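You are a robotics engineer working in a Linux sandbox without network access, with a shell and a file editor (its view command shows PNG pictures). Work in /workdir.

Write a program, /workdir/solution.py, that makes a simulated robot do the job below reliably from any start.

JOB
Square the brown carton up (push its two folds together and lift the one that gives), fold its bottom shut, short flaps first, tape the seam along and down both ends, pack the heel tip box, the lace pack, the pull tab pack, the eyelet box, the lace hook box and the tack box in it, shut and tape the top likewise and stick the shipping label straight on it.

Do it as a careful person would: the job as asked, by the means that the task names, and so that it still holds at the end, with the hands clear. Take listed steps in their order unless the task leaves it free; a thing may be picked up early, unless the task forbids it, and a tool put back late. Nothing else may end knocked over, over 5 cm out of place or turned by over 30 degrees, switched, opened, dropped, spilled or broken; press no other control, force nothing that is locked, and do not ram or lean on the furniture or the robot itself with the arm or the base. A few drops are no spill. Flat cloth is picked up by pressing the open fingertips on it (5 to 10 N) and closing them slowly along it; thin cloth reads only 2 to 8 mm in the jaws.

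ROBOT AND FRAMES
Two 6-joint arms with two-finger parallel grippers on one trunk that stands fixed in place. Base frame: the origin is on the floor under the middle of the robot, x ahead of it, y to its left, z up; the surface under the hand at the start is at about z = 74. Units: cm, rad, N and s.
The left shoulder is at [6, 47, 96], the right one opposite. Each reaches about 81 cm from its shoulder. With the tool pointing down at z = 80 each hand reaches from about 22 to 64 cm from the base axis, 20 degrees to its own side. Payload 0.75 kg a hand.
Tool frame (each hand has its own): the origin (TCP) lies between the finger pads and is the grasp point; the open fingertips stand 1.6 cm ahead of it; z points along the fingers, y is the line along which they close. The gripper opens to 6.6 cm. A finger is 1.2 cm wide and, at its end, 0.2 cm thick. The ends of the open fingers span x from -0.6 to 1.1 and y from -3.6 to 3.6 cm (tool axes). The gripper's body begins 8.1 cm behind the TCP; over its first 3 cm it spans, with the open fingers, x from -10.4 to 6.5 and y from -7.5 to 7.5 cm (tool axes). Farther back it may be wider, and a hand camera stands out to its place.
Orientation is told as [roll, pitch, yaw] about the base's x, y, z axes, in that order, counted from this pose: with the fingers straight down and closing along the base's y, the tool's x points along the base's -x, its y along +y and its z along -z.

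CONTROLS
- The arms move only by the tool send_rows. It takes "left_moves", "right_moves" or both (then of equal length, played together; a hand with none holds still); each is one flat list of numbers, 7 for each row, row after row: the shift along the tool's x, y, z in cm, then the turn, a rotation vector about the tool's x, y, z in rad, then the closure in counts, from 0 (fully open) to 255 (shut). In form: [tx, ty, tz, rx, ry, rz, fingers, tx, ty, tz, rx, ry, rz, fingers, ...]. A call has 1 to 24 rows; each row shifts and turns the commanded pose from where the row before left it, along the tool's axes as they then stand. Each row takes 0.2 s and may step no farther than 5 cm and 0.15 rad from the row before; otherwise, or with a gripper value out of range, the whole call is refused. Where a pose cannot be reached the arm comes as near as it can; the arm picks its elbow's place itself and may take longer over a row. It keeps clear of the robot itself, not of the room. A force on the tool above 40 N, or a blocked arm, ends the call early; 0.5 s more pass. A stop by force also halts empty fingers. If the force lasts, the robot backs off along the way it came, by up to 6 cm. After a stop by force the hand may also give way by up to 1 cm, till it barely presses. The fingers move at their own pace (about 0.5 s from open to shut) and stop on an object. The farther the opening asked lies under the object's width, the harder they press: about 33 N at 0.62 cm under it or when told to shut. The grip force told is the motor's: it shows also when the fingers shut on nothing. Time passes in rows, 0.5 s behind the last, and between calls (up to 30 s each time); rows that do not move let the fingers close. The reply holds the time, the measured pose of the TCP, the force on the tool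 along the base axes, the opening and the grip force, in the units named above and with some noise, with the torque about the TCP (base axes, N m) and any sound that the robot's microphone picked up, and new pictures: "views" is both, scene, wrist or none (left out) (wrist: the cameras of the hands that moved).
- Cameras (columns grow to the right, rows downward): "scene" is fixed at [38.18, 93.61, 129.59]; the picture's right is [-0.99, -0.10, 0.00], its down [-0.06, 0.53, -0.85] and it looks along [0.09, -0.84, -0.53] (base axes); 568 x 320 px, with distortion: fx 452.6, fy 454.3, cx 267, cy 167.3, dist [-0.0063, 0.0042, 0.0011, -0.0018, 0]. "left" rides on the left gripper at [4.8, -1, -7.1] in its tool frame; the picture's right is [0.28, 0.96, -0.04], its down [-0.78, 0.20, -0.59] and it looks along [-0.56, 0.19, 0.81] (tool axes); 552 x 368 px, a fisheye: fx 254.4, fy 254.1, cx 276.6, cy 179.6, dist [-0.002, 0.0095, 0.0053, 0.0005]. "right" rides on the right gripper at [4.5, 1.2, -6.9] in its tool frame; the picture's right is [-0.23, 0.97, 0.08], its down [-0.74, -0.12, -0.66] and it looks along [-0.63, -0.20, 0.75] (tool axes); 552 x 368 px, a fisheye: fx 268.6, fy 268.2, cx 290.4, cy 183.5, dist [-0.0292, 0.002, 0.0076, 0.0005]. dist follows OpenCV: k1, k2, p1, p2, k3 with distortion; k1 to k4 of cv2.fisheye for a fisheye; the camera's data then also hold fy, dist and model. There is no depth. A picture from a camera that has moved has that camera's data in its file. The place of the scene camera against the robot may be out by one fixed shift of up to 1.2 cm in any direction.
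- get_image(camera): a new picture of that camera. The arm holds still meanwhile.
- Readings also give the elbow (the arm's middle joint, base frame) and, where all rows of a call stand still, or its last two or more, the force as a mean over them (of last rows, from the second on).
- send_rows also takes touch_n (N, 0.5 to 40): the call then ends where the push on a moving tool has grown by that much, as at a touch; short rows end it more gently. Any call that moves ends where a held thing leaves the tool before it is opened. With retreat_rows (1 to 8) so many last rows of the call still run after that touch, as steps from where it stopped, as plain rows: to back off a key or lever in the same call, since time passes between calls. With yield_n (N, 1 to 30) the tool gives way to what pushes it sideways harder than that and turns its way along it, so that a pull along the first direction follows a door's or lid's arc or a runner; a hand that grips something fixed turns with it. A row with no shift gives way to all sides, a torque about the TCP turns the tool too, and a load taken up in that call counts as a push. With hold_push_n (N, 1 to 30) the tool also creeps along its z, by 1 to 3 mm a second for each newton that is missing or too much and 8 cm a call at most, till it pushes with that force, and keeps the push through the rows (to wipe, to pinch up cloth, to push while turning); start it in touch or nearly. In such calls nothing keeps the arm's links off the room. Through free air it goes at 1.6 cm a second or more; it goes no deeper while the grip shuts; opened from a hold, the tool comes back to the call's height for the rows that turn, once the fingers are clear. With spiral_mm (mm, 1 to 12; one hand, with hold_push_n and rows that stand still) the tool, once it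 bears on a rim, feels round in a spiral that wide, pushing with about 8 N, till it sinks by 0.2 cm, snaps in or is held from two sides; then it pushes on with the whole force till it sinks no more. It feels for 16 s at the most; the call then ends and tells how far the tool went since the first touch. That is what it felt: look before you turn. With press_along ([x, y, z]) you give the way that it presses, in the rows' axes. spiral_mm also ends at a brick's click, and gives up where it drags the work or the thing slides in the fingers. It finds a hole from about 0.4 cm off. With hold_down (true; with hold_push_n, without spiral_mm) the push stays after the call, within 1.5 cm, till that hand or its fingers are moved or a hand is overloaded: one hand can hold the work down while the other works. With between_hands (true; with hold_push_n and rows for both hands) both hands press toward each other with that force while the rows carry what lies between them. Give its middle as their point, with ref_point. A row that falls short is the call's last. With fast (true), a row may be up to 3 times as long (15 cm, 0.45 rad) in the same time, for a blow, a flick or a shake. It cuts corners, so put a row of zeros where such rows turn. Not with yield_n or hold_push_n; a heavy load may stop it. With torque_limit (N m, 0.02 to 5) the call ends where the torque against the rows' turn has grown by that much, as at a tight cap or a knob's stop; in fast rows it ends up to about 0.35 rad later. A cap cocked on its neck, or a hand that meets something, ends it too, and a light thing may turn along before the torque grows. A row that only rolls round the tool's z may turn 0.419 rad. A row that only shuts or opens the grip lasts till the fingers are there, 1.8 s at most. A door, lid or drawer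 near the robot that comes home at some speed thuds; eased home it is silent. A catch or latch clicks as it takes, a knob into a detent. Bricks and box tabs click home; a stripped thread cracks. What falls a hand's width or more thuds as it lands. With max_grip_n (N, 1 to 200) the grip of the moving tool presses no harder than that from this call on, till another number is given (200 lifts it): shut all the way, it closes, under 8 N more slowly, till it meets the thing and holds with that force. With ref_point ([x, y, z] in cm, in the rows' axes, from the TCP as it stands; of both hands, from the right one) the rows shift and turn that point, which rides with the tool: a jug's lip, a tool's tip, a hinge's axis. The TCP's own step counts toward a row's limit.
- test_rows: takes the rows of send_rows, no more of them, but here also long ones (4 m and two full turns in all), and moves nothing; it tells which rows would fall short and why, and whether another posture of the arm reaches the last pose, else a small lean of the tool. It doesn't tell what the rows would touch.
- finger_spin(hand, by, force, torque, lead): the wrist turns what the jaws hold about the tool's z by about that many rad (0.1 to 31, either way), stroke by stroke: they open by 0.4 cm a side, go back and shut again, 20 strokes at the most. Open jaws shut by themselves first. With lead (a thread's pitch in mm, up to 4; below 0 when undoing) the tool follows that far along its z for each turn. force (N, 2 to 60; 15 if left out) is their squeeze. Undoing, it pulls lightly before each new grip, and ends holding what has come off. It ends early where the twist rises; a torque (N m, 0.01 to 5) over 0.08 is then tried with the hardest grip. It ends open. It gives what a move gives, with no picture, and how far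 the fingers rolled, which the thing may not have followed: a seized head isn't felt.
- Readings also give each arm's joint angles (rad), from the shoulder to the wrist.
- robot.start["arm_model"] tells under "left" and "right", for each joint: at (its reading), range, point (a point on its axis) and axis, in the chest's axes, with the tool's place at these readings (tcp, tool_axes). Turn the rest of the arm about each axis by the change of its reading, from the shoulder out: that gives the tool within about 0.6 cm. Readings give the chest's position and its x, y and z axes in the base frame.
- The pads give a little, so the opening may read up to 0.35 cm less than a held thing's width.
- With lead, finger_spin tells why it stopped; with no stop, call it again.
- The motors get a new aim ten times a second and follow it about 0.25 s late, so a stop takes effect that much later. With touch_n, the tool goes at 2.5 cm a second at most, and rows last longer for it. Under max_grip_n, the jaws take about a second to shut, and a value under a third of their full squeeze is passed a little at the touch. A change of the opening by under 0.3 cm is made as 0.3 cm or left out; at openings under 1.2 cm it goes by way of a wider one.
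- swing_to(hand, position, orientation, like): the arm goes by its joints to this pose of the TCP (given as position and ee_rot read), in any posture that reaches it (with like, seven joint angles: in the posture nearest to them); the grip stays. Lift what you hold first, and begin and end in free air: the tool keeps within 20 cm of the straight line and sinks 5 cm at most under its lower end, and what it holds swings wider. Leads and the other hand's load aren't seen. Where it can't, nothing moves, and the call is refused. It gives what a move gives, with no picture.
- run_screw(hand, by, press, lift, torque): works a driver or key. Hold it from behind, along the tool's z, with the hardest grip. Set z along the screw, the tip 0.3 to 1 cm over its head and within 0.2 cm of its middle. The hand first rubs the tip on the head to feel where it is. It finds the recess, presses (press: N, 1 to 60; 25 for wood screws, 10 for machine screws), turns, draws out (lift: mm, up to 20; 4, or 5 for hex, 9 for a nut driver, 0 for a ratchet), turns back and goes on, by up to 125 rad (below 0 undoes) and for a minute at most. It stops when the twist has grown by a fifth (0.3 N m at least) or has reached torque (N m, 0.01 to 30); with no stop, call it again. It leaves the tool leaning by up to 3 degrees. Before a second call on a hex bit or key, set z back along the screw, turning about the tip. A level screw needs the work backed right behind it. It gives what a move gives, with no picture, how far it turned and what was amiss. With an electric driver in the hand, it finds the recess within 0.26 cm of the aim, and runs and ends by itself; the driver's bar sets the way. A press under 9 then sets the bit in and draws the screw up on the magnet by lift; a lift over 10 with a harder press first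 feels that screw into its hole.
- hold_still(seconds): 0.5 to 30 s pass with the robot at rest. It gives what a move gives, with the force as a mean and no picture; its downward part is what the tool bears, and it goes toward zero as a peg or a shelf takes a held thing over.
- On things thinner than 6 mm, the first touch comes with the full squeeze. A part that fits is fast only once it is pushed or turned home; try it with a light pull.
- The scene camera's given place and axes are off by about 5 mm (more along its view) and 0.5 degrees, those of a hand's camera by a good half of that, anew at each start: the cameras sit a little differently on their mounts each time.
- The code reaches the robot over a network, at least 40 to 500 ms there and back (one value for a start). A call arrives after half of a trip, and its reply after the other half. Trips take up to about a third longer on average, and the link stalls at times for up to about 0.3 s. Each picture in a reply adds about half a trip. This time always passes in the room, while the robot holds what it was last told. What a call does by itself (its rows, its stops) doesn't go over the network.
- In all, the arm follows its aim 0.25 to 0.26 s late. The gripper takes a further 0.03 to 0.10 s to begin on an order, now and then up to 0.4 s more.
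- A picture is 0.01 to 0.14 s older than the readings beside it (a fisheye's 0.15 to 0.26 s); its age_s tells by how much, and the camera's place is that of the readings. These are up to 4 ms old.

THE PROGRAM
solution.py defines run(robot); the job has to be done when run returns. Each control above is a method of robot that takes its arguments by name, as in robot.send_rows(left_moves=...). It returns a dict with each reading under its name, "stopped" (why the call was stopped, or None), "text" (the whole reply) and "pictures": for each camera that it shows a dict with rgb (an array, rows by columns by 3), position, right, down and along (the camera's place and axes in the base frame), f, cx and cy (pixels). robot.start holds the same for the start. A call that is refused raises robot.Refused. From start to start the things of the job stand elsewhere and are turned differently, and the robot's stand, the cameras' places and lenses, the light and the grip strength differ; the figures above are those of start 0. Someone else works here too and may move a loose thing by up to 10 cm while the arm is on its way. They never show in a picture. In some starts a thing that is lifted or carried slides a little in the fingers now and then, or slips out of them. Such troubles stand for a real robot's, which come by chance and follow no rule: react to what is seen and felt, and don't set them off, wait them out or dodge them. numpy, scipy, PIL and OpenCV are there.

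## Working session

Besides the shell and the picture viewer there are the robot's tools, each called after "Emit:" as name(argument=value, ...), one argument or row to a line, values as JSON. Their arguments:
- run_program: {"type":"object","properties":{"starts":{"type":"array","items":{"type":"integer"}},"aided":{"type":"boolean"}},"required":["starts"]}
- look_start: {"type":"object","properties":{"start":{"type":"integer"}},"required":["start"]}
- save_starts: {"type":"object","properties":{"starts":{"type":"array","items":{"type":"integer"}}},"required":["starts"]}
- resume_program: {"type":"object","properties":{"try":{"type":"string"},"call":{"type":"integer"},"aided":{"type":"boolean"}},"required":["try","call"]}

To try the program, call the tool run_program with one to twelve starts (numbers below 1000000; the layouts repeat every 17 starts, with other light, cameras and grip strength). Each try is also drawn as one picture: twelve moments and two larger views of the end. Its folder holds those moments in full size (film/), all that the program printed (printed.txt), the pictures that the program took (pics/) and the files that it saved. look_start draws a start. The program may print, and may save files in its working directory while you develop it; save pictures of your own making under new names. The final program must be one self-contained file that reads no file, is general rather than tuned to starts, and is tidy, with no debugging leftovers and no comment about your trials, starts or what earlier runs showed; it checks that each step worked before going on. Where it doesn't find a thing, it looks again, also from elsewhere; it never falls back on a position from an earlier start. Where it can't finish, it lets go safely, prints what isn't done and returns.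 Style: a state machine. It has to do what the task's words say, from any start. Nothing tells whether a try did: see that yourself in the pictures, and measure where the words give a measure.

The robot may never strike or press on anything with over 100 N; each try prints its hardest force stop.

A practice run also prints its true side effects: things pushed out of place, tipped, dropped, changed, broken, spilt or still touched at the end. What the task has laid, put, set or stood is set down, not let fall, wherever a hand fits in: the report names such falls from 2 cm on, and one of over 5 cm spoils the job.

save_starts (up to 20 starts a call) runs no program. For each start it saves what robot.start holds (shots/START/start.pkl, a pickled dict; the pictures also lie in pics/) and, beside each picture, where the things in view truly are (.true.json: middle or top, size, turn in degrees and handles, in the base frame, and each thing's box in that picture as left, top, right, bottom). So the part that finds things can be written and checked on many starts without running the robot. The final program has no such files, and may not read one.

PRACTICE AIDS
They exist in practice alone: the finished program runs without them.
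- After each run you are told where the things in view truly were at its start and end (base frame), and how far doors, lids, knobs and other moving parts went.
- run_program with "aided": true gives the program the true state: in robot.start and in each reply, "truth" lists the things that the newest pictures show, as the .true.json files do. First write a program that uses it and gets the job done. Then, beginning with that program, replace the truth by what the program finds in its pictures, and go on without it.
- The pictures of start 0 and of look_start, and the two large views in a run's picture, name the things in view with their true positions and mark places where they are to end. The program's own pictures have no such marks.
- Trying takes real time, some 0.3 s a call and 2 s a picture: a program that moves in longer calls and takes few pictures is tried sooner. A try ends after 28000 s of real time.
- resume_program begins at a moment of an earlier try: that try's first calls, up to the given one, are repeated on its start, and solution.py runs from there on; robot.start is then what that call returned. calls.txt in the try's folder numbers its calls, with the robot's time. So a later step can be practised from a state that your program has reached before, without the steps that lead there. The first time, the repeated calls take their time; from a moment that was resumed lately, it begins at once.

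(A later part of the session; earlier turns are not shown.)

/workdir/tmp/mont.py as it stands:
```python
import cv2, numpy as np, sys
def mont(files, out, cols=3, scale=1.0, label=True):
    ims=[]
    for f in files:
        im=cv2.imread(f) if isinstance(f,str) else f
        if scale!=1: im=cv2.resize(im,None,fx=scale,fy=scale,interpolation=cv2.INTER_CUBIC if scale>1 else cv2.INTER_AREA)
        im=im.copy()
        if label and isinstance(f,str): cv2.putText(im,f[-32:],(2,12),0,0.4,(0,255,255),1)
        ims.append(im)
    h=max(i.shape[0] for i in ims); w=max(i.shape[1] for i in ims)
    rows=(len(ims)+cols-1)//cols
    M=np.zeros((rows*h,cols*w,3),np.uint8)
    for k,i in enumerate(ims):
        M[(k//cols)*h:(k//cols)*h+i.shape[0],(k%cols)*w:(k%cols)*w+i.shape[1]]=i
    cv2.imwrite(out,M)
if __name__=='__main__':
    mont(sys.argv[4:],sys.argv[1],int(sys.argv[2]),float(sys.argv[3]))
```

View /workdir/tmp/m.png

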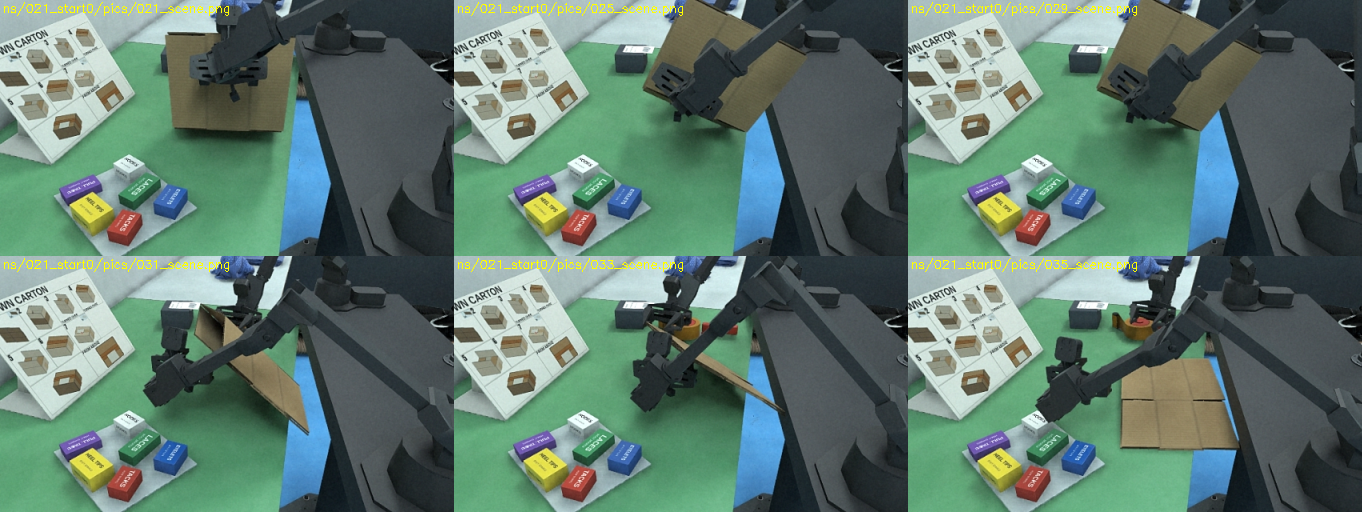

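```bash
cd /workdir; ls; wc -l src/* exp/*; cat mk.sh last.sh v.sh; cat src/a_base.py
```

```text
exp
last.sh
mk.sh
pics
runs
shots
solution.py
src
start0
tmp
v.sh
  229 src/a_base.py
  168 src/b_model.py
  168 src/c_motion.py
  109 src/d_plan.py
   42 src/f_work.py
   74 src/g_steps.py
  112 exp/dev.py
   17 exp/e1.py
   16 exp/e2.py
   23 exp/e3.py
   21 exp/e4.py
   19 exp/e5.py
   20 exp/e6.py
   18 exp/e7.py
   21 exp/e8.py
   13 exp/e9.py
   10 exp/g1.py
   30 exp/g2.py
    7 exp/h1.py
    5 exp/s1.py
 1122 total
#!/bin/bash
# mk.sh exp/x.py [run_dir call]
cd /workdir; cat src/[a-h]_*.py exp/dev.py $1 > solution.py
if [ -n "$2" ]; then python3 -c "
import pickle,base64
print('RESUME=',base64.b64encode(pickle.load(open('runs/$2/states.pkl','rb'))[$3]))" >> solution.py; fi
python3 -c "import ast;ast.parse(open('solution.py').read())"
#!/bin/bash
# usage: last.sh  -> prints newest run dir
ls -d /workdir/runs/* | sort -V | tail -${1:-1}
#!/bin/bash
# v.sh [pattern] [n] [cols] [scale]: log + montage of the last n pictures of the newest run
cd /workdir; R=$(./last.sh); cut -c1-260 $R/out.txt; echo $R
python3 tmp/mont.py tmp/m.png ${3:-3} ${4:-0.8} $(ls $R/pics/*${1}.png | tail -${2:-6})
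import math
import numpy as np
import cv2
from scipy.spatial.transform import Rotation

UP = np.array([0.0, 0.0, 1.0])
FINGERS_DOWN = np.diag([-1.0, 1.0, -1.0])
SIDES = ("left", "right")
rad = math.radians


def vec(*a):
    return np.array(a, float)


def unit(v):
    v = np.asarray(v, float)
    return v / (np.linalg.norm(v, axis=-1, keepdims=True) + 1e-12)


def norm(v):
    return float(np.linalg.norm(v))


def wrap(a, period=2 * math.pi):
    return (a + period / 2) % period - period / 2


def turn(v):
    return cv2.Rodrigues(np.asarray(v, float).reshape(3))[0]


def turn_of(R):
    return Rotation.from_matrix(R).as_rotvec()


def rx(a):
    c, s = math.cos(a), math.sin(a)
    return np.array([[1, 0, 0], [0, c, -s], [0, s, c]])


def ry(a):
    c, s = math.cos(a), math.sin(a)
    return np.array([[c, 0, s], [0, 1, 0], [-s, 0, c]])


def rz(a):
    c, s = math.cos(a), math.sin(a)
    return np.array([[c, -s, 0], [s, c, 0], [0, 0, 1]])


def aim(heading, dip, spin=0.0):
    """Tool axes with the fingers toward a heading, dipped below level and spun about themselves (degrees)."""
    return rz(rad(heading)) @ ry(rad(90 + dip)) @ rz(rad(spin))


def axes(z, x=None, y=None):
    """Tool axes from the way the fingers point and a hint for x or y."""
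    z = unit(z)
    if x is None:
        x = np.cross(y, z)
    x = unit(x - z * np.dot(x, z))
    return np.column_stack([x, np.cross(z, x), z])


class Pose:
    def __init__(self, p=(0, 0, 0), R=None):
        self.p = np.array(p, float)
        self.R = np.eye(3) if R is None else np.array(R, float)

    def __mul__(self, other):
        return Pose(self.p + self.R @ other.p, self.R @ other.R)

    def __call__(self, *points):
        points = points[0] if len(points) == 1 else points
        return np.asarray(points, float) @ self.R.T + self.p

    def inv(self):
        return Pose(-self.R.T @ self.p, self.R.T)

    def moved(self, shift):
        return Pose(self.p + shift, self.R)

    def ahead(self, d):
        return self.moved(self.R[:, 2] * d)

    def toward(self, other, s):
        return Pose(self.p + s * (other.p - self.p), self.R @ turn(s * turn_of(self.R.T @ other.R)))

    def __repr__(self):
        return "%s z%s x%s" % (np.round(self.p, 2), np.round(self.R[:, 2], 3), np.round(self.R[:, 0], 3))


class Camera:
    """A picture with its lens and its place."""

    def __init__(self, data):
        self.rgb = np.ascontiguousarray(np.asarray(data["rgb"], np.uint8))
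        self.h, self.w = self.rgb.shape[:2]
        u, _, vt = np.linalg.svd(np.column_stack([data["right"], data["down"], data["along"]]))
        self.pose = Pose(data["position"], u @ vt)
        self.f = vec(data["f"], data.get("fy", data["f"]))
        self.c = vec(data["cx"], data["cy"])
        self.k = np.r_[np.asarray(data.get("dist", ()), float), np.zeros(5)]
        self.fisheye = data.get("model") == "fisheye"

    def pixels_of(self, q):
        k = self.k
        if self.fisheye:
            r = np.hypot(q[..., 0], q[..., 1]) + 1e-9
            t = np.arctan2(r, q[..., 2])
            s = np.minimum(t, 1.4) ** 2
            d = t * (1 + s * (k[0] + s * (k[1] + s * (k[2] + s * k[3]))))
            return q[..., :2] * (d / r)[..., None] * self.f + self.c
        z = np.maximum(q[..., 2], 1e-3)
        x, y = q[..., 0] / z, q[..., 1] / z
        s = np.minimum(x * x + y * y, 2.0)
        g = 1 + s * (k[0] + s * (k[1] + s * k[4]))
        u = x * g + 2 * k[2] * x * y + k[3] * (s + 2 * x * x)
        v = y * g + k[2] * (s + 2 * y * y) + 2 * k[3] * x * y
        return np.stack([u, v], -1) * self.f + self.c

    def project(self, points):
        return self.pixels_of((np.asarray(points, float) - self.pose.p) @ self.pose.R)

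    def rays(self, pixels):
        m = (np.asarray(pixels, float) - self.c) / self.f
        k = self.k
        if self.fisheye:
            d = np.linalg.norm(m, axis=-1) + 1e-9
            t = d.copy()
            for _ in range(8):
                s = np.minimum(t, 1.4) ** 2
                t = d / (1 + s * (k[0] + s * (k[1] + s * (k[2] + s * k[3]))))
            q = np.concatenate([m * (np.sin(t) / d)[..., None], np.cos(t)[..., None]], -1)
        else:
            q = np.concatenate([m, np.ones_like(m[..., :1])], -1)
            for _ in range(5):
                q[..., :2] += m - (self.pixels_of(q) - self.c) / self.f
        return unit(q) @ self.pose.R.T

    def on_level(self, pixels, z):
        d = self.rays(pixels)
        return self.pose.p + d * ((z - self.pose.p[2]) / np.minimum(d[..., 2:], -1e-3))


def spins(angles, axis):
    """Turns about the y (1) or z (2) axis, one for each angle."""
    c, s = np.cos(angles), np.sin(angles)
    i, j = (axis + 1) % 3, (axis + 2) % 3
    R = np.zeros(np.shape(angles) + (3, 3))
    R[..., axis, axis], R[..., i, i], R[..., j, j], R[..., i, j], R[..., j, i] = 1, c, c, -s, s
    return R


class Linkage:
    """Joint angles of one arm for tool poses, and the other way round."""
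    UPPER, FORE, HAND, CRANK = 30.58, 30.0, 19.97, 0.196
    LOW = vec(-3.054, -1.815, 0.035, -3.054, -1.833, -3.054)
    HIGH = vec(3.054, 1.222, 3.107, 3.054, 2.199, 3.054)

    def __init__(self, side, shoulder):
        self.sign = 1.0 if side == "right" else -1.0
        self.shoulder = np.array(shoulder, float)

    def stretch(self, pose):
        return norm(pose.ahead(-self.HAND).p - self.shoulder)

    def solve(self, p, R):
        """Both postures (wrist bent one way or the other) for each of the poses."""
        w = p - self.HAND * R[..., 2] - self.shoulder
        d = np.clip(np.linalg.norm(w, axis=-1), 1, self.UPPER + self.FORE - 1e-6)
        az = np.arctan2(w[..., 1], w[..., 0])
        line = np.arctan2(np.hypot(w[..., 0], w[..., 1]), w[..., 2])
        upper = line - np.arccos((self.UPPER ** 2 + d * d - self.FORE ** 2) / (2 * self.UPPER * d))
        fore = line + np.arccos((self.FORE ** 2 + d * d - self.UPPER ** 2) / (2 * self.FORE * d))
        m = np.swapaxes(spins(az, 2) @ spins(fore, 1), -1, -2) @ R
        bend = np.arccos(np.clip(m[..., 2, 2], -1, 1))
        roll, spin = np.arctan2(m[..., 1, 2], m[..., 0, 2]), np.arctan2(m[..., 2, 1], -m[..., 2, 0])
        s, lift = self.sign, upper - self.CRANK
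        return np.array([np.stack([s * az, lift, fore - lift, s * wrap(roll + flip), way * bend, s * wrap(spin + flip)], -1)
                         for way, flip in ((1, 0), (-1, math.pi))])

    def sweep(self, q):
        """Elbow, wrist and tool axes for each of the postures."""
        s = self.sign
        a = spins(s * q[..., 0], 2)
        elbow = self.shoulder + (a @ spins(q[..., 1] + self.CRANK, 1))[..., 2] * self.UPPER
        f = a @ spins(q[..., 1] + q[..., 2], 1)
        return elbow, elbow + f[..., 2] * self.FORE, f @ spins(s * q[..., 3], 2) @ spins(q[..., 4], 1) @ spins(s * q[..., 5], 2)

    def postures(self, pose):
        return self.solve(pose.p, pose.R)

    def frames(self, q):
        elbow, wrist, R = self.sweep(q)
        return elbow, wrist, Pose(wrist + R[:, 2] * self.HAND, R)

    def nearest(self, pose, q):
        """The posture for this pose that follows on from q."""
        return min(q + wrap(self.postures(pose) - q), key=lambda c: np.abs(c - q).sum())

    def slack(self, q):
        """How far the nearest joint is from its stop; the stretched elbow counts as one."""
        return np.minimum(np.minimum(q - self.LOW, self.HIGH - q).min(-1), (q[..., 2] - self.CRANK - 0.25) / 2)

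    def weight(self, q):
        """Torque of the arm's own weight about each joint, N m."""
        s = self.sign
        elbow, wrist, tool = self.frames(q)
        a = rz(s * q[0])
        f = a @ ry(q[1] + q[2])
        axis = np.array([s * UP, a[:, 1], a[:, 1], s * f[:, 2], (f @ rz(s * q[3]))[:, 1], s * tool.R[:, 2]])
        pivot = np.array([self.shoulder, self.shoulder, elbow, wrist, wrist, wrist])
        torque = np.zeros(6)
        for last, mass, p in ((1, 0.8, self.shoulder + (elbow - self.shoulder) * 0.68), (2, 0.5, elbow + (wrist - elbow) * 0.35),
                              (3, 0.41, elbow + (wrist - elbow) * 0.84), (4, 0.115, tool(0, 0, -15.3)), (5, 0.59, tool(-2.4, 0, -9.5))):
            arm = p - pivot[:last + 1]
            torque[:last + 1] += 0.0981 * mass * (axis[:last + 1, 1] * arm[:, 0] - axis[:last + 1, 0] * arm[:, 1])
        return torque


def pose_read(reply, side):
    roll, pitch, yaw = reply[side + "_ee_rot"]
    return Pose(reply[side + "_position"], rz(yaw) @ ry(pitch) @ rx(roll) @ FINGERS_DOWN)


def joints_read(reply, side):
    return np.delete(np.array(reply[side + "_joint angles"], float), 2)
```

```bash
cd /workdir; cat src/b_model.py src/c_motion.py
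```

```text
class Boxes:
    """A thing made of boxes, each given as (pose, half sizes)."""
    CORNERS = np.array([[x, y, z] for x in (-1, 1) for y in (-1, 1) for z in (-1, 1)], float)

    def __init__(self, parts):
        self.parts = list(parts)
        self.p = np.array([a.p for a, _ in self.parts])
        self.R = np.array([a.R for a, _ in self.parts])
        self.half = np.array([h for _, h in self.parts], float)

    def place(self, index, local):
        return self.p[index] + np.einsum("nij,nj->ni", self.R[index], local)

    def corners(self):
        return self.p[:, None] + np.einsum("bij,bcj->bci", self.R, self.CORNERS * self.half[:, None])

    def depths(self, origin, rays):
        """How far each ray goes before it meets each box."""
        o = np.einsum("bij,bi->bj", self.R, origin - self.p)[:, None]
        d = rays @ self.R
        d[np.abs(d) < 1e-9] = 1e-9
        mid, wide = -o / d, self.half[:, None] / np.abs(d)
        near, far = (mid - wide).max(2), (mid + wide).min(2)
        return np.where((near < far) & (far > 0), near, np.inf)

    def distance(self, points):
        """How far each point is from the nearest box (negative inside)."""
        flat = np.ascontiguousarray(points.reshape(-1, 3).T, np.float32)
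        best = np.full(flat.shape[1], 99, np.float32)
        for p, R, half in zip(self.p, self.R, self.half):
            d = np.abs(np.float32(R.T) @ flat - np.float32(R.T @ p)[:, None]) - np.float32(half)[:, None]
            best = np.minimum(best, np.sqrt((np.maximum(d, 0) ** 2).sum(0)) + np.minimum(d.max(0), 0))
        return best.reshape(points.shape[:-1])

    def contour(self, cam, spacing):
        """Points of the visible contour edges: box, place in it, pixel, outward normal, depth of what lies behind."""
        eye = np.einsum("bij,bi->bj", self.R, cam.pose.p - self.p)
        rows = []
        for b, (e, h) in enumerate(zip(eye, self.half)):
            for k, i, j in ((0, 1, 2), (1, 2, 0), (2, 0, 1)):
                n = int(2 * h[k] / spacing)
                for si, sj in ((-1, -1), (-1, 1), (1, -1), (1, 1)):
                    if n and (si * e[i] > h[i]) != (sj * e[j] > h[j]):
                        row = np.zeros((n, 10))
                        row[:, i], row[:, j] = si * h[i], sj * h[j]
                        row[:, k] = ((np.arange(n) + 0.5) * 2 / n - 1) * h[k]
                        row[:, 3 + k], row[:, 6 + i], row[:, 6 + j], row[:, 9] = 0.02, si * 0.02, sj * 0.02, b
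                        rows.append(row)
        rows = np.vstack(rows)
        index, local = rows[:, 9].astype(int), rows[:, :3]
        points = self.place(index, local)
        uv = cam.project(points)
        normal = unit(cam.project(self.place(index, local + rows[:, 3:6])) - uv)[:, ::-1] * (1, -1)
        normal *= np.sign(((cam.project(self.place(index, local + rows[:, 6:9])) - uv) * normal).sum(1))[:, None]
        away = np.linalg.norm(points - cam.pose.p, axis=1)
        seen = self.depths(cam.pose.p, unit(points - cam.pose.p)).min(0) > away - 0.05
        seen &= (uv > 3).all(1) & (uv < (cam.w - 4, cam.h - 4)).all(1) & ((points - cam.pose.p) @ cam.pose.R[:, 2] > 0.3 * away)
        index, local, uv, normal = index[seen], local[seen], uv[seen], normal[seen]
        behind = self.depths(cam.pose.p, cam.rays(uv + 0.3 * normal)).min(0)
        behind = np.minimum(behind, self.depths(cam.pose.p, cam.rays(uv + 4 * normal)).min(0))
        return index, local, uv, normal, behind - away[seen]


CARD, LONG, SHORT, FLAP = 0.38, 24.0, 17.0, 8.6
RIM = (5.06, 4.68, 5.06, 4.68)
FRONT, RIGHT, BACK, LEFT = range(4)
BOTTOM, TOP = -1, 1
INSET = (0.38, 0.36)


def wall_frames(pose, corner=math.pi / 2):
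    """Frames in the middle of the front, right, back and left wall: x along it, y outward, z to the top."""
    a, b = vec(-LONG / 2, SHORT / 2, 0), vec(LONG / 2, SHORT / 2, 0)
    side = SHORT * vec(math.cos(corner), -math.sin(corner), 0)
    ring = [a, b, b + side, a + side, a]
    frames = []
    for p, q in zip(ring, ring[1:]):
        R = axes(UP, x=q - p)
        frames.append(pose * Pose((p + q) / 2 + R[:, 1] * CARD / 2, R))
    return frames


def flap_frame(wall, k, end, fold):
    """Frame on a flap's crease: x along it, y out of its outer face, z to its free edge."""
    return wall * Pose((0, 0, end * RIM[k]), (np.eye(3) if end == TOP else ry(math.pi)) @ rx(fold))


def carton_boxes(pose, corner=math.pi / 2, bottom=(0, 0, 0, 0), top=(0, 0, 0, 0)):
    """The four walls, the four bottom flaps and the four top flaps."""
    walls = wall_frames(pose, corner)
    wide = (LONG / 2, SHORT / 2) * 2
    parts = [(walls[k], (wide[k], CARD / 2, RIM[k])) for k in range(4)]
    for end, folds in ((BOTTOM, bottom), (TOP, top)):
        parts += [(flap_frame(walls[k], k, end, folds[k]).ahead(FLAP / 2), (wide[k] - INSET[k % 2], CARD / 2, FLAP / 2))
                  for k in range(4)]
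    return Boxes(parts)


def lying(x, y, yaw, table):
    """Pose of the carton when it lies on its front wall; yaw tells the way to its right wall."""
    return Pose((x, y, table + CARD + SHORT / 2), rz(yaw) @ rx(-math.pi / 2))


class Carton:
    """Where the carton is and how its creases stand."""

    def __init__(self, pose, corner, folds=np.zeros(8)):
        self.pose, self.corner, self.folds = pose, corner, np.array(folds, float)

    def flaps(self, end):
        return self.folds[:4] if end == BOTTOM else self.folds[4:]

    def boxes(self):
        return carton_boxes(self.pose, self.corner, self.flaps(BOTTOM), self.flaps(TOP))

    def middle(self):
        return self.pose(SHORT / 2 * math.cos(self.corner), SHORT / 2 * (1 - math.sin(self.corner)), 0)

    def crease(self, k, end, fold=0.0):
        return flap_frame(wall_frames(self.pose, self.corner)[k], k, end, fold)

    def upper_end(self):
        return TOP if self.pose.R[2, 2] > 0 else BOTTOM

    def lid(self):
        """Frame on the outer face of the upper end when shut: x along the seam toward the robot, y to the right arm."""
        along = self.pose.R[:, 0] * np.sign(self.pose.R[:, 0] @ (-1, 0.4, 0))
        return Pose(self.middle() + UP * (RIM[FRONT] + CARD / 2), axes(UP, x=along))

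    def facing(self, x, y):
        """The wall that faces this way in the lid's frame."""
        return int(np.argmax([wall.R[:, 1] @ self.lid().R @ (x, y, 0) for wall in wall_frames(self.pose, self.corner)]))


ROLLER, ROLL = 1.2, 5.3
ROLL_AXLE, HANDLE = vec(-10.5, 5.95, 0), vec(-23.3, 3.3, 0)
GUN_BALLS = np.array([(0, 0, w, 1.25) for w in (-1.6, 0, 1.6)] + [(-1.7, 1.7, w, 1.2) for w in (-1.6, 0, 1.6)] + [(-4.6, 2.7, 0, 2.8)]
                     + [(*(ROLL_AXLE + rz(a)[:, 0] * 2.8), 2.9) for a in np.arange(6) * math.pi / 3]
                     + [(*(HANDLE + (u, 0, 0)), 1.8) for u in (-4.8, -2.4, 0, 2.4, 4.8)])


def gun_parts(pose):
    """The tape gun. Its frame sits in the roller: x toward the nose, y to the blade's side, z along the axle."""
    parts = [(Pose(HANDLE), (6.2, 1.1, 1.7)), (Pose((-3.3, 2.6, 0), rz(-0.7)), (5.4, 1.6, 2.7))]
    parts += [(Pose(ROLL_AXLE, rz(a)), (4.9, 2.2, 2.9)) for a in np.arange(4) * math.pi / 4]
    return [(pose * p, half) for p, half in parts]


FINGER_BALLS = np.array([(-0.2, 0.1, 1.25, 0.4), (0.3, 0.1, 1.25, 0.4), (0, 0.45, 0.3, 0.75), (-0.6, 0.75, -1.1, 0.8),
                         (0.3, 0.75, -1.1, 0.8), (-1.0, 1.1, -2.6, 1.05), (0.4, 1.1, -2.6, 1.05), (-1.7, 1.4, -4.5, 1.2),
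                         (0.7, 1.4, -4.5, 1.2), (-2.6, 1.7, -6.8, 1.35), (0.8, 1.7, -6.8, 1.35)])
FINGER_ENDS = 14


def hand_balls(side, width):
    """Balls (x, y, z, radius) that fill a gripper, the fingertips first."""
    eye = 1.3 if side == "right" else -1.3
    balls = [(x, s * (y + width / 2), z, r) for x, y, z, r in FINGER_BALLS for s in (-1, 1)]
    balls += [(x, y, -9.4, 1.75) for x in (-1.1, 0.4) for y in np.linspace(-6.3, 6.3, 6)]
    return np.array(balls + [(5.2, eye, -8.4, 1.45), (3.2, eye, -8.8, 0.9), (-8.6, 0, -11.7, 3.1), (-5, 0, -12.3, 1.7),
                             (-1.3, 0, -12.3, 3.1)])


def sample(image, pixels):
    pixels = np.asarray(pixels, np.float32)
    return cv2.remap(image, pixels[..., 0], pixels[..., 1], cv2.INTER_LINEAR, borderMode=cv2.BORDER_REPLICATE)


TIP = 1.6
OPEN, SHUT = 0, 255


def tips(point, R, x=0.0, y=0.0):
    """Tool pose that puts the fingertips, or a spot beside them, at this point."""
    return Pose(np.asarray(point, float) - R @ (x, y, TIP), R)


def gap(width):
    """Closure that gives this opening."""
    return float(np.clip(255 * (1 - width / 6.6), 0, 255))


class Setback(Exception):
    """A step did not go as it should."""


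class Arm:
    """One arm: where it truly is, where it is meant to be, and what it has been told."""
    FRICTION = vec(3.0, 16.0, 7.0, 3.5, 4.5, 4.0) / 1000
    SAG = vec(0, 3.3, 1.5, 13, 10, 10) / 1000
    LINK_RADII = (4.2, 4.0, 3.5, 3.5, 3.0, 3.0, 4.5, 4.5, 3.5, 3.5)

    def __init__(self, side, start):
        self.side = side
        self.link = Linkage(side, np.add(start["chest position"], start["arm_model"][side]["point"][1]))
        self.offsets = np.zeros(6)
        self.mount_shift, self.mount_turn = np.zeros(3), np.zeros(3)
        self.grip = OPEN
        self.load, self.load_up = np.zeros((0, 4)), None
        self.read(start)
        self.rebase()

    def read(self, reply):
        self.reading = joints_read(reply, self.side)
        self.force = np.array(reply[self.side + "_contact_force"], float)
        self.torque = np.array(reply[self.side + "_ft_torque"], float)
        self.width = reply[self.side + "_width"]

    @property
    def q(self):
        return self.reading + self.offsets

    @property
    def pose(self):
        return self.link.frames(self.q)[2]

    @property
    def goal(self):
        return self.link.frames(self.goal_q)[2]

    def rebase(self):
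        self.goal_q = self.q
        self.drift, self.trim = np.zeros(6), np.zeros(6)
        self.told = self.order(self.q, self.drift)

    def order(self, q, drift):
        """The pose to ask for so that the soft joints come to rest at q."""
        return self.link.frames(q - self.offsets - self.SAG * self.link.weight(q) + self.FRICTION * drift + self.trim)[2]

    def balls(self, q, width=None):
        """Middles and radii of the balls of hand, load and links, for each of the postures."""
        elbow, wrist, R = self.link.sweep(np.asarray(q))
        own = np.vstack([hand_balls(self.side, self.width if width is None else width), self.load, (-0.7, 0, -16, 3.8)])
        hand = wrist[..., None, :] + (own[:, :3] + (0, 0, Linkage.HAND)) @ np.swapaxes(R, -1, -2)
        links = [wrist + (elbow - wrist) * s for s in np.linspace(0, 1, 7)]
        links += [elbow + (self.link.shoulder - elbow) * s for s in (0.2, 0.4, 0.6)]
        return np.concatenate([hand, np.stack(links, -2)], -2), np.r_[own[:, 3], self.LINK_RADII]

    def leg(self, q0, target, n):
        """Joint angles of n steps to a pose (in a straight line) or to a posture."""
        if isinstance(target, Pose):
            start, steps = self.link.frames(q0)[2], [q0]
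            for i in range(n):
                steps.append(self.link.nearest(start.toward(target, (i + 1) / n), steps[-1]))
            return steps[1:]
        return [q0 + (target - q0) * (i + 1) / n for i in range(n)]

    def leg_rows(self, q0, target, pace):
        steps = [q0] + self.leg(q0, target, 8)
        poses = [self.link.frames(q)[2] for q in steps]
        length = sum(norm(b.p - a.p) for a, b in zip(poses, poses[1:]))
        angle = sum(norm(turn_of(a.R.T @ b.R)) for a, b in zip(poses, poses[1:]))
        joints = np.abs(np.diff(steps, axis=0)).sum(0).max()
        return max(1, math.ceil(max(length / pace, angle / min(0.125, 0.05 + 0.04 * pace), joints / 0.25) - 1e-3))


class Body:
    """Both arms and the calls that move them."""

    def __init__(self, robot):
        self.robot = robot
        self.arms = {side: Arm(side, robot.start) for side in SIDES}
        self.left, self.right = self.arms["left"], self.arms["right"]
        self.reply = robot.start

    def take(self, reply):
        self.reply = reply
        for arm in self.arms.values():
            arm.read(reply)

    def move(self, left=None, right=None, pace=2.0, **options):
        """Play lists of stages: a pose, a posture or None (stay), alone or paired with a closure."""
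        ways = {self.arms[s]: w if isinstance(w, list) else [w] for s, w in zip(SIDES, (left, right)) if w is not None}
        tracks = {arm: [(arm.goal_q, arm.drift, arm.grip, arm.told)] for arm in ways}
        for i in range(max(map(len, ways.values()))):
            stages = {}
            for arm, way in ways.items():
                q, _, grip, _ = tracks[arm][-1]
                stage = way[i] if i < len(way) else None
                target, grip = stage if isinstance(stage, tuple) else (stage, grip)
                stages[arm] = q, q if target is None else target, grip
            n = max(arm.leg_rows(q, target, pace) for arm, (q, target, _) in stages.items())
            for arm, (q0, target, grip) in stages.items():
                for q in arm.leg(q0, target, n):
                    before, drift = tracks[arm][-1][:2]
                    drift = np.clip(drift + (q - before) / 0.003, -1, 1)
                    tracks[arm].append((q, drift, grip, arm.order(q, drift)))
        return self.play(tracks, options)

    def play(self, tracks, options):
        rows = []
        for i in range(1, len(next(iter(tracks.values())))):
            steps = [track[i - 1][3].inv() * track[i][3] for track in tracks.values()]
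            n = 1 + int(max(max(norm(s.p) / 4.9, norm(turn_of(s.R)) / 0.148) for s in steps))
            rows += [{arm: track[i][:3] + (track[i - 1][3].toward(track[i][3], (j + 1) / n),) for arm, track in tracks.items()}
                     for j in range(n)]
        size = math.ceil(len(rows) / math.ceil(len(rows) / 24))
        for first in range(0, len(rows), size):
            moves = {arm.side + "_moves": [] for arm in tracks}
            for row in rows[first:first + size]:
                for arm, state in row.items():
                    step = arm.told.inv() * state[3]
                    arm.goal_q, arm.drift, arm.grip, arm.told = state
                    moves[arm.side + "_moves"] += [float(v) for v in (*step.p, *turn_of(step.R), arm.grip)]
            self.take(self.robot.send_rows(**moves, **options))
            if self.reply["stopped"] or "out of reach" in self.reply["text"]:
                for arm in tracks:
                    self.anchor(arm)
                return False
        return True

    def anchor(self, arm):
        """Rows are relative: tell the arm its own pose once, so that the commanded pose is known."""
        arm.rebase()
        angles = Rotation.from_matrix(arm.told.R @ FINGERS_DOWN).as_euler("xyz")
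        try:
            self.take(self.robot.swing_to(hand=arm.side, position=arm.told.p.tolist(), orientation=angles.tolist(),
                                          like=self.reply[arm.side + "_joint angles"]))
        except self.robot.Refused as e:
            print("   anchor refused", e)

    def settle(self, *arms, within=0.15):
        """Correct what is left between the goal and the true pose."""
        for _ in range(3):
            off = [arm for arm in arms if norm(arm.goal.p - arm.pose.p) > within]
            if not off:
                return
            for arm in off:
                error = arm.goal_q - arm.q
                told = arm.link.nearest(arm.told, arm.reading) + arm.offsets + arm.SAG * arm.link.weight(arm.goal_q)
                back = (error * arm.drift < 0) & (np.abs(error) > 0.002)
                arm.drift = np.where(back, np.sign(error), arm.drift)
                arm.trim = np.where(back, arm.trim, told + error * (np.abs(error) > 0.001) - arm.goal_q - arm.FRICTION * arm.drift)
            self.move(**{arm.side: [None] for arm in off})
```

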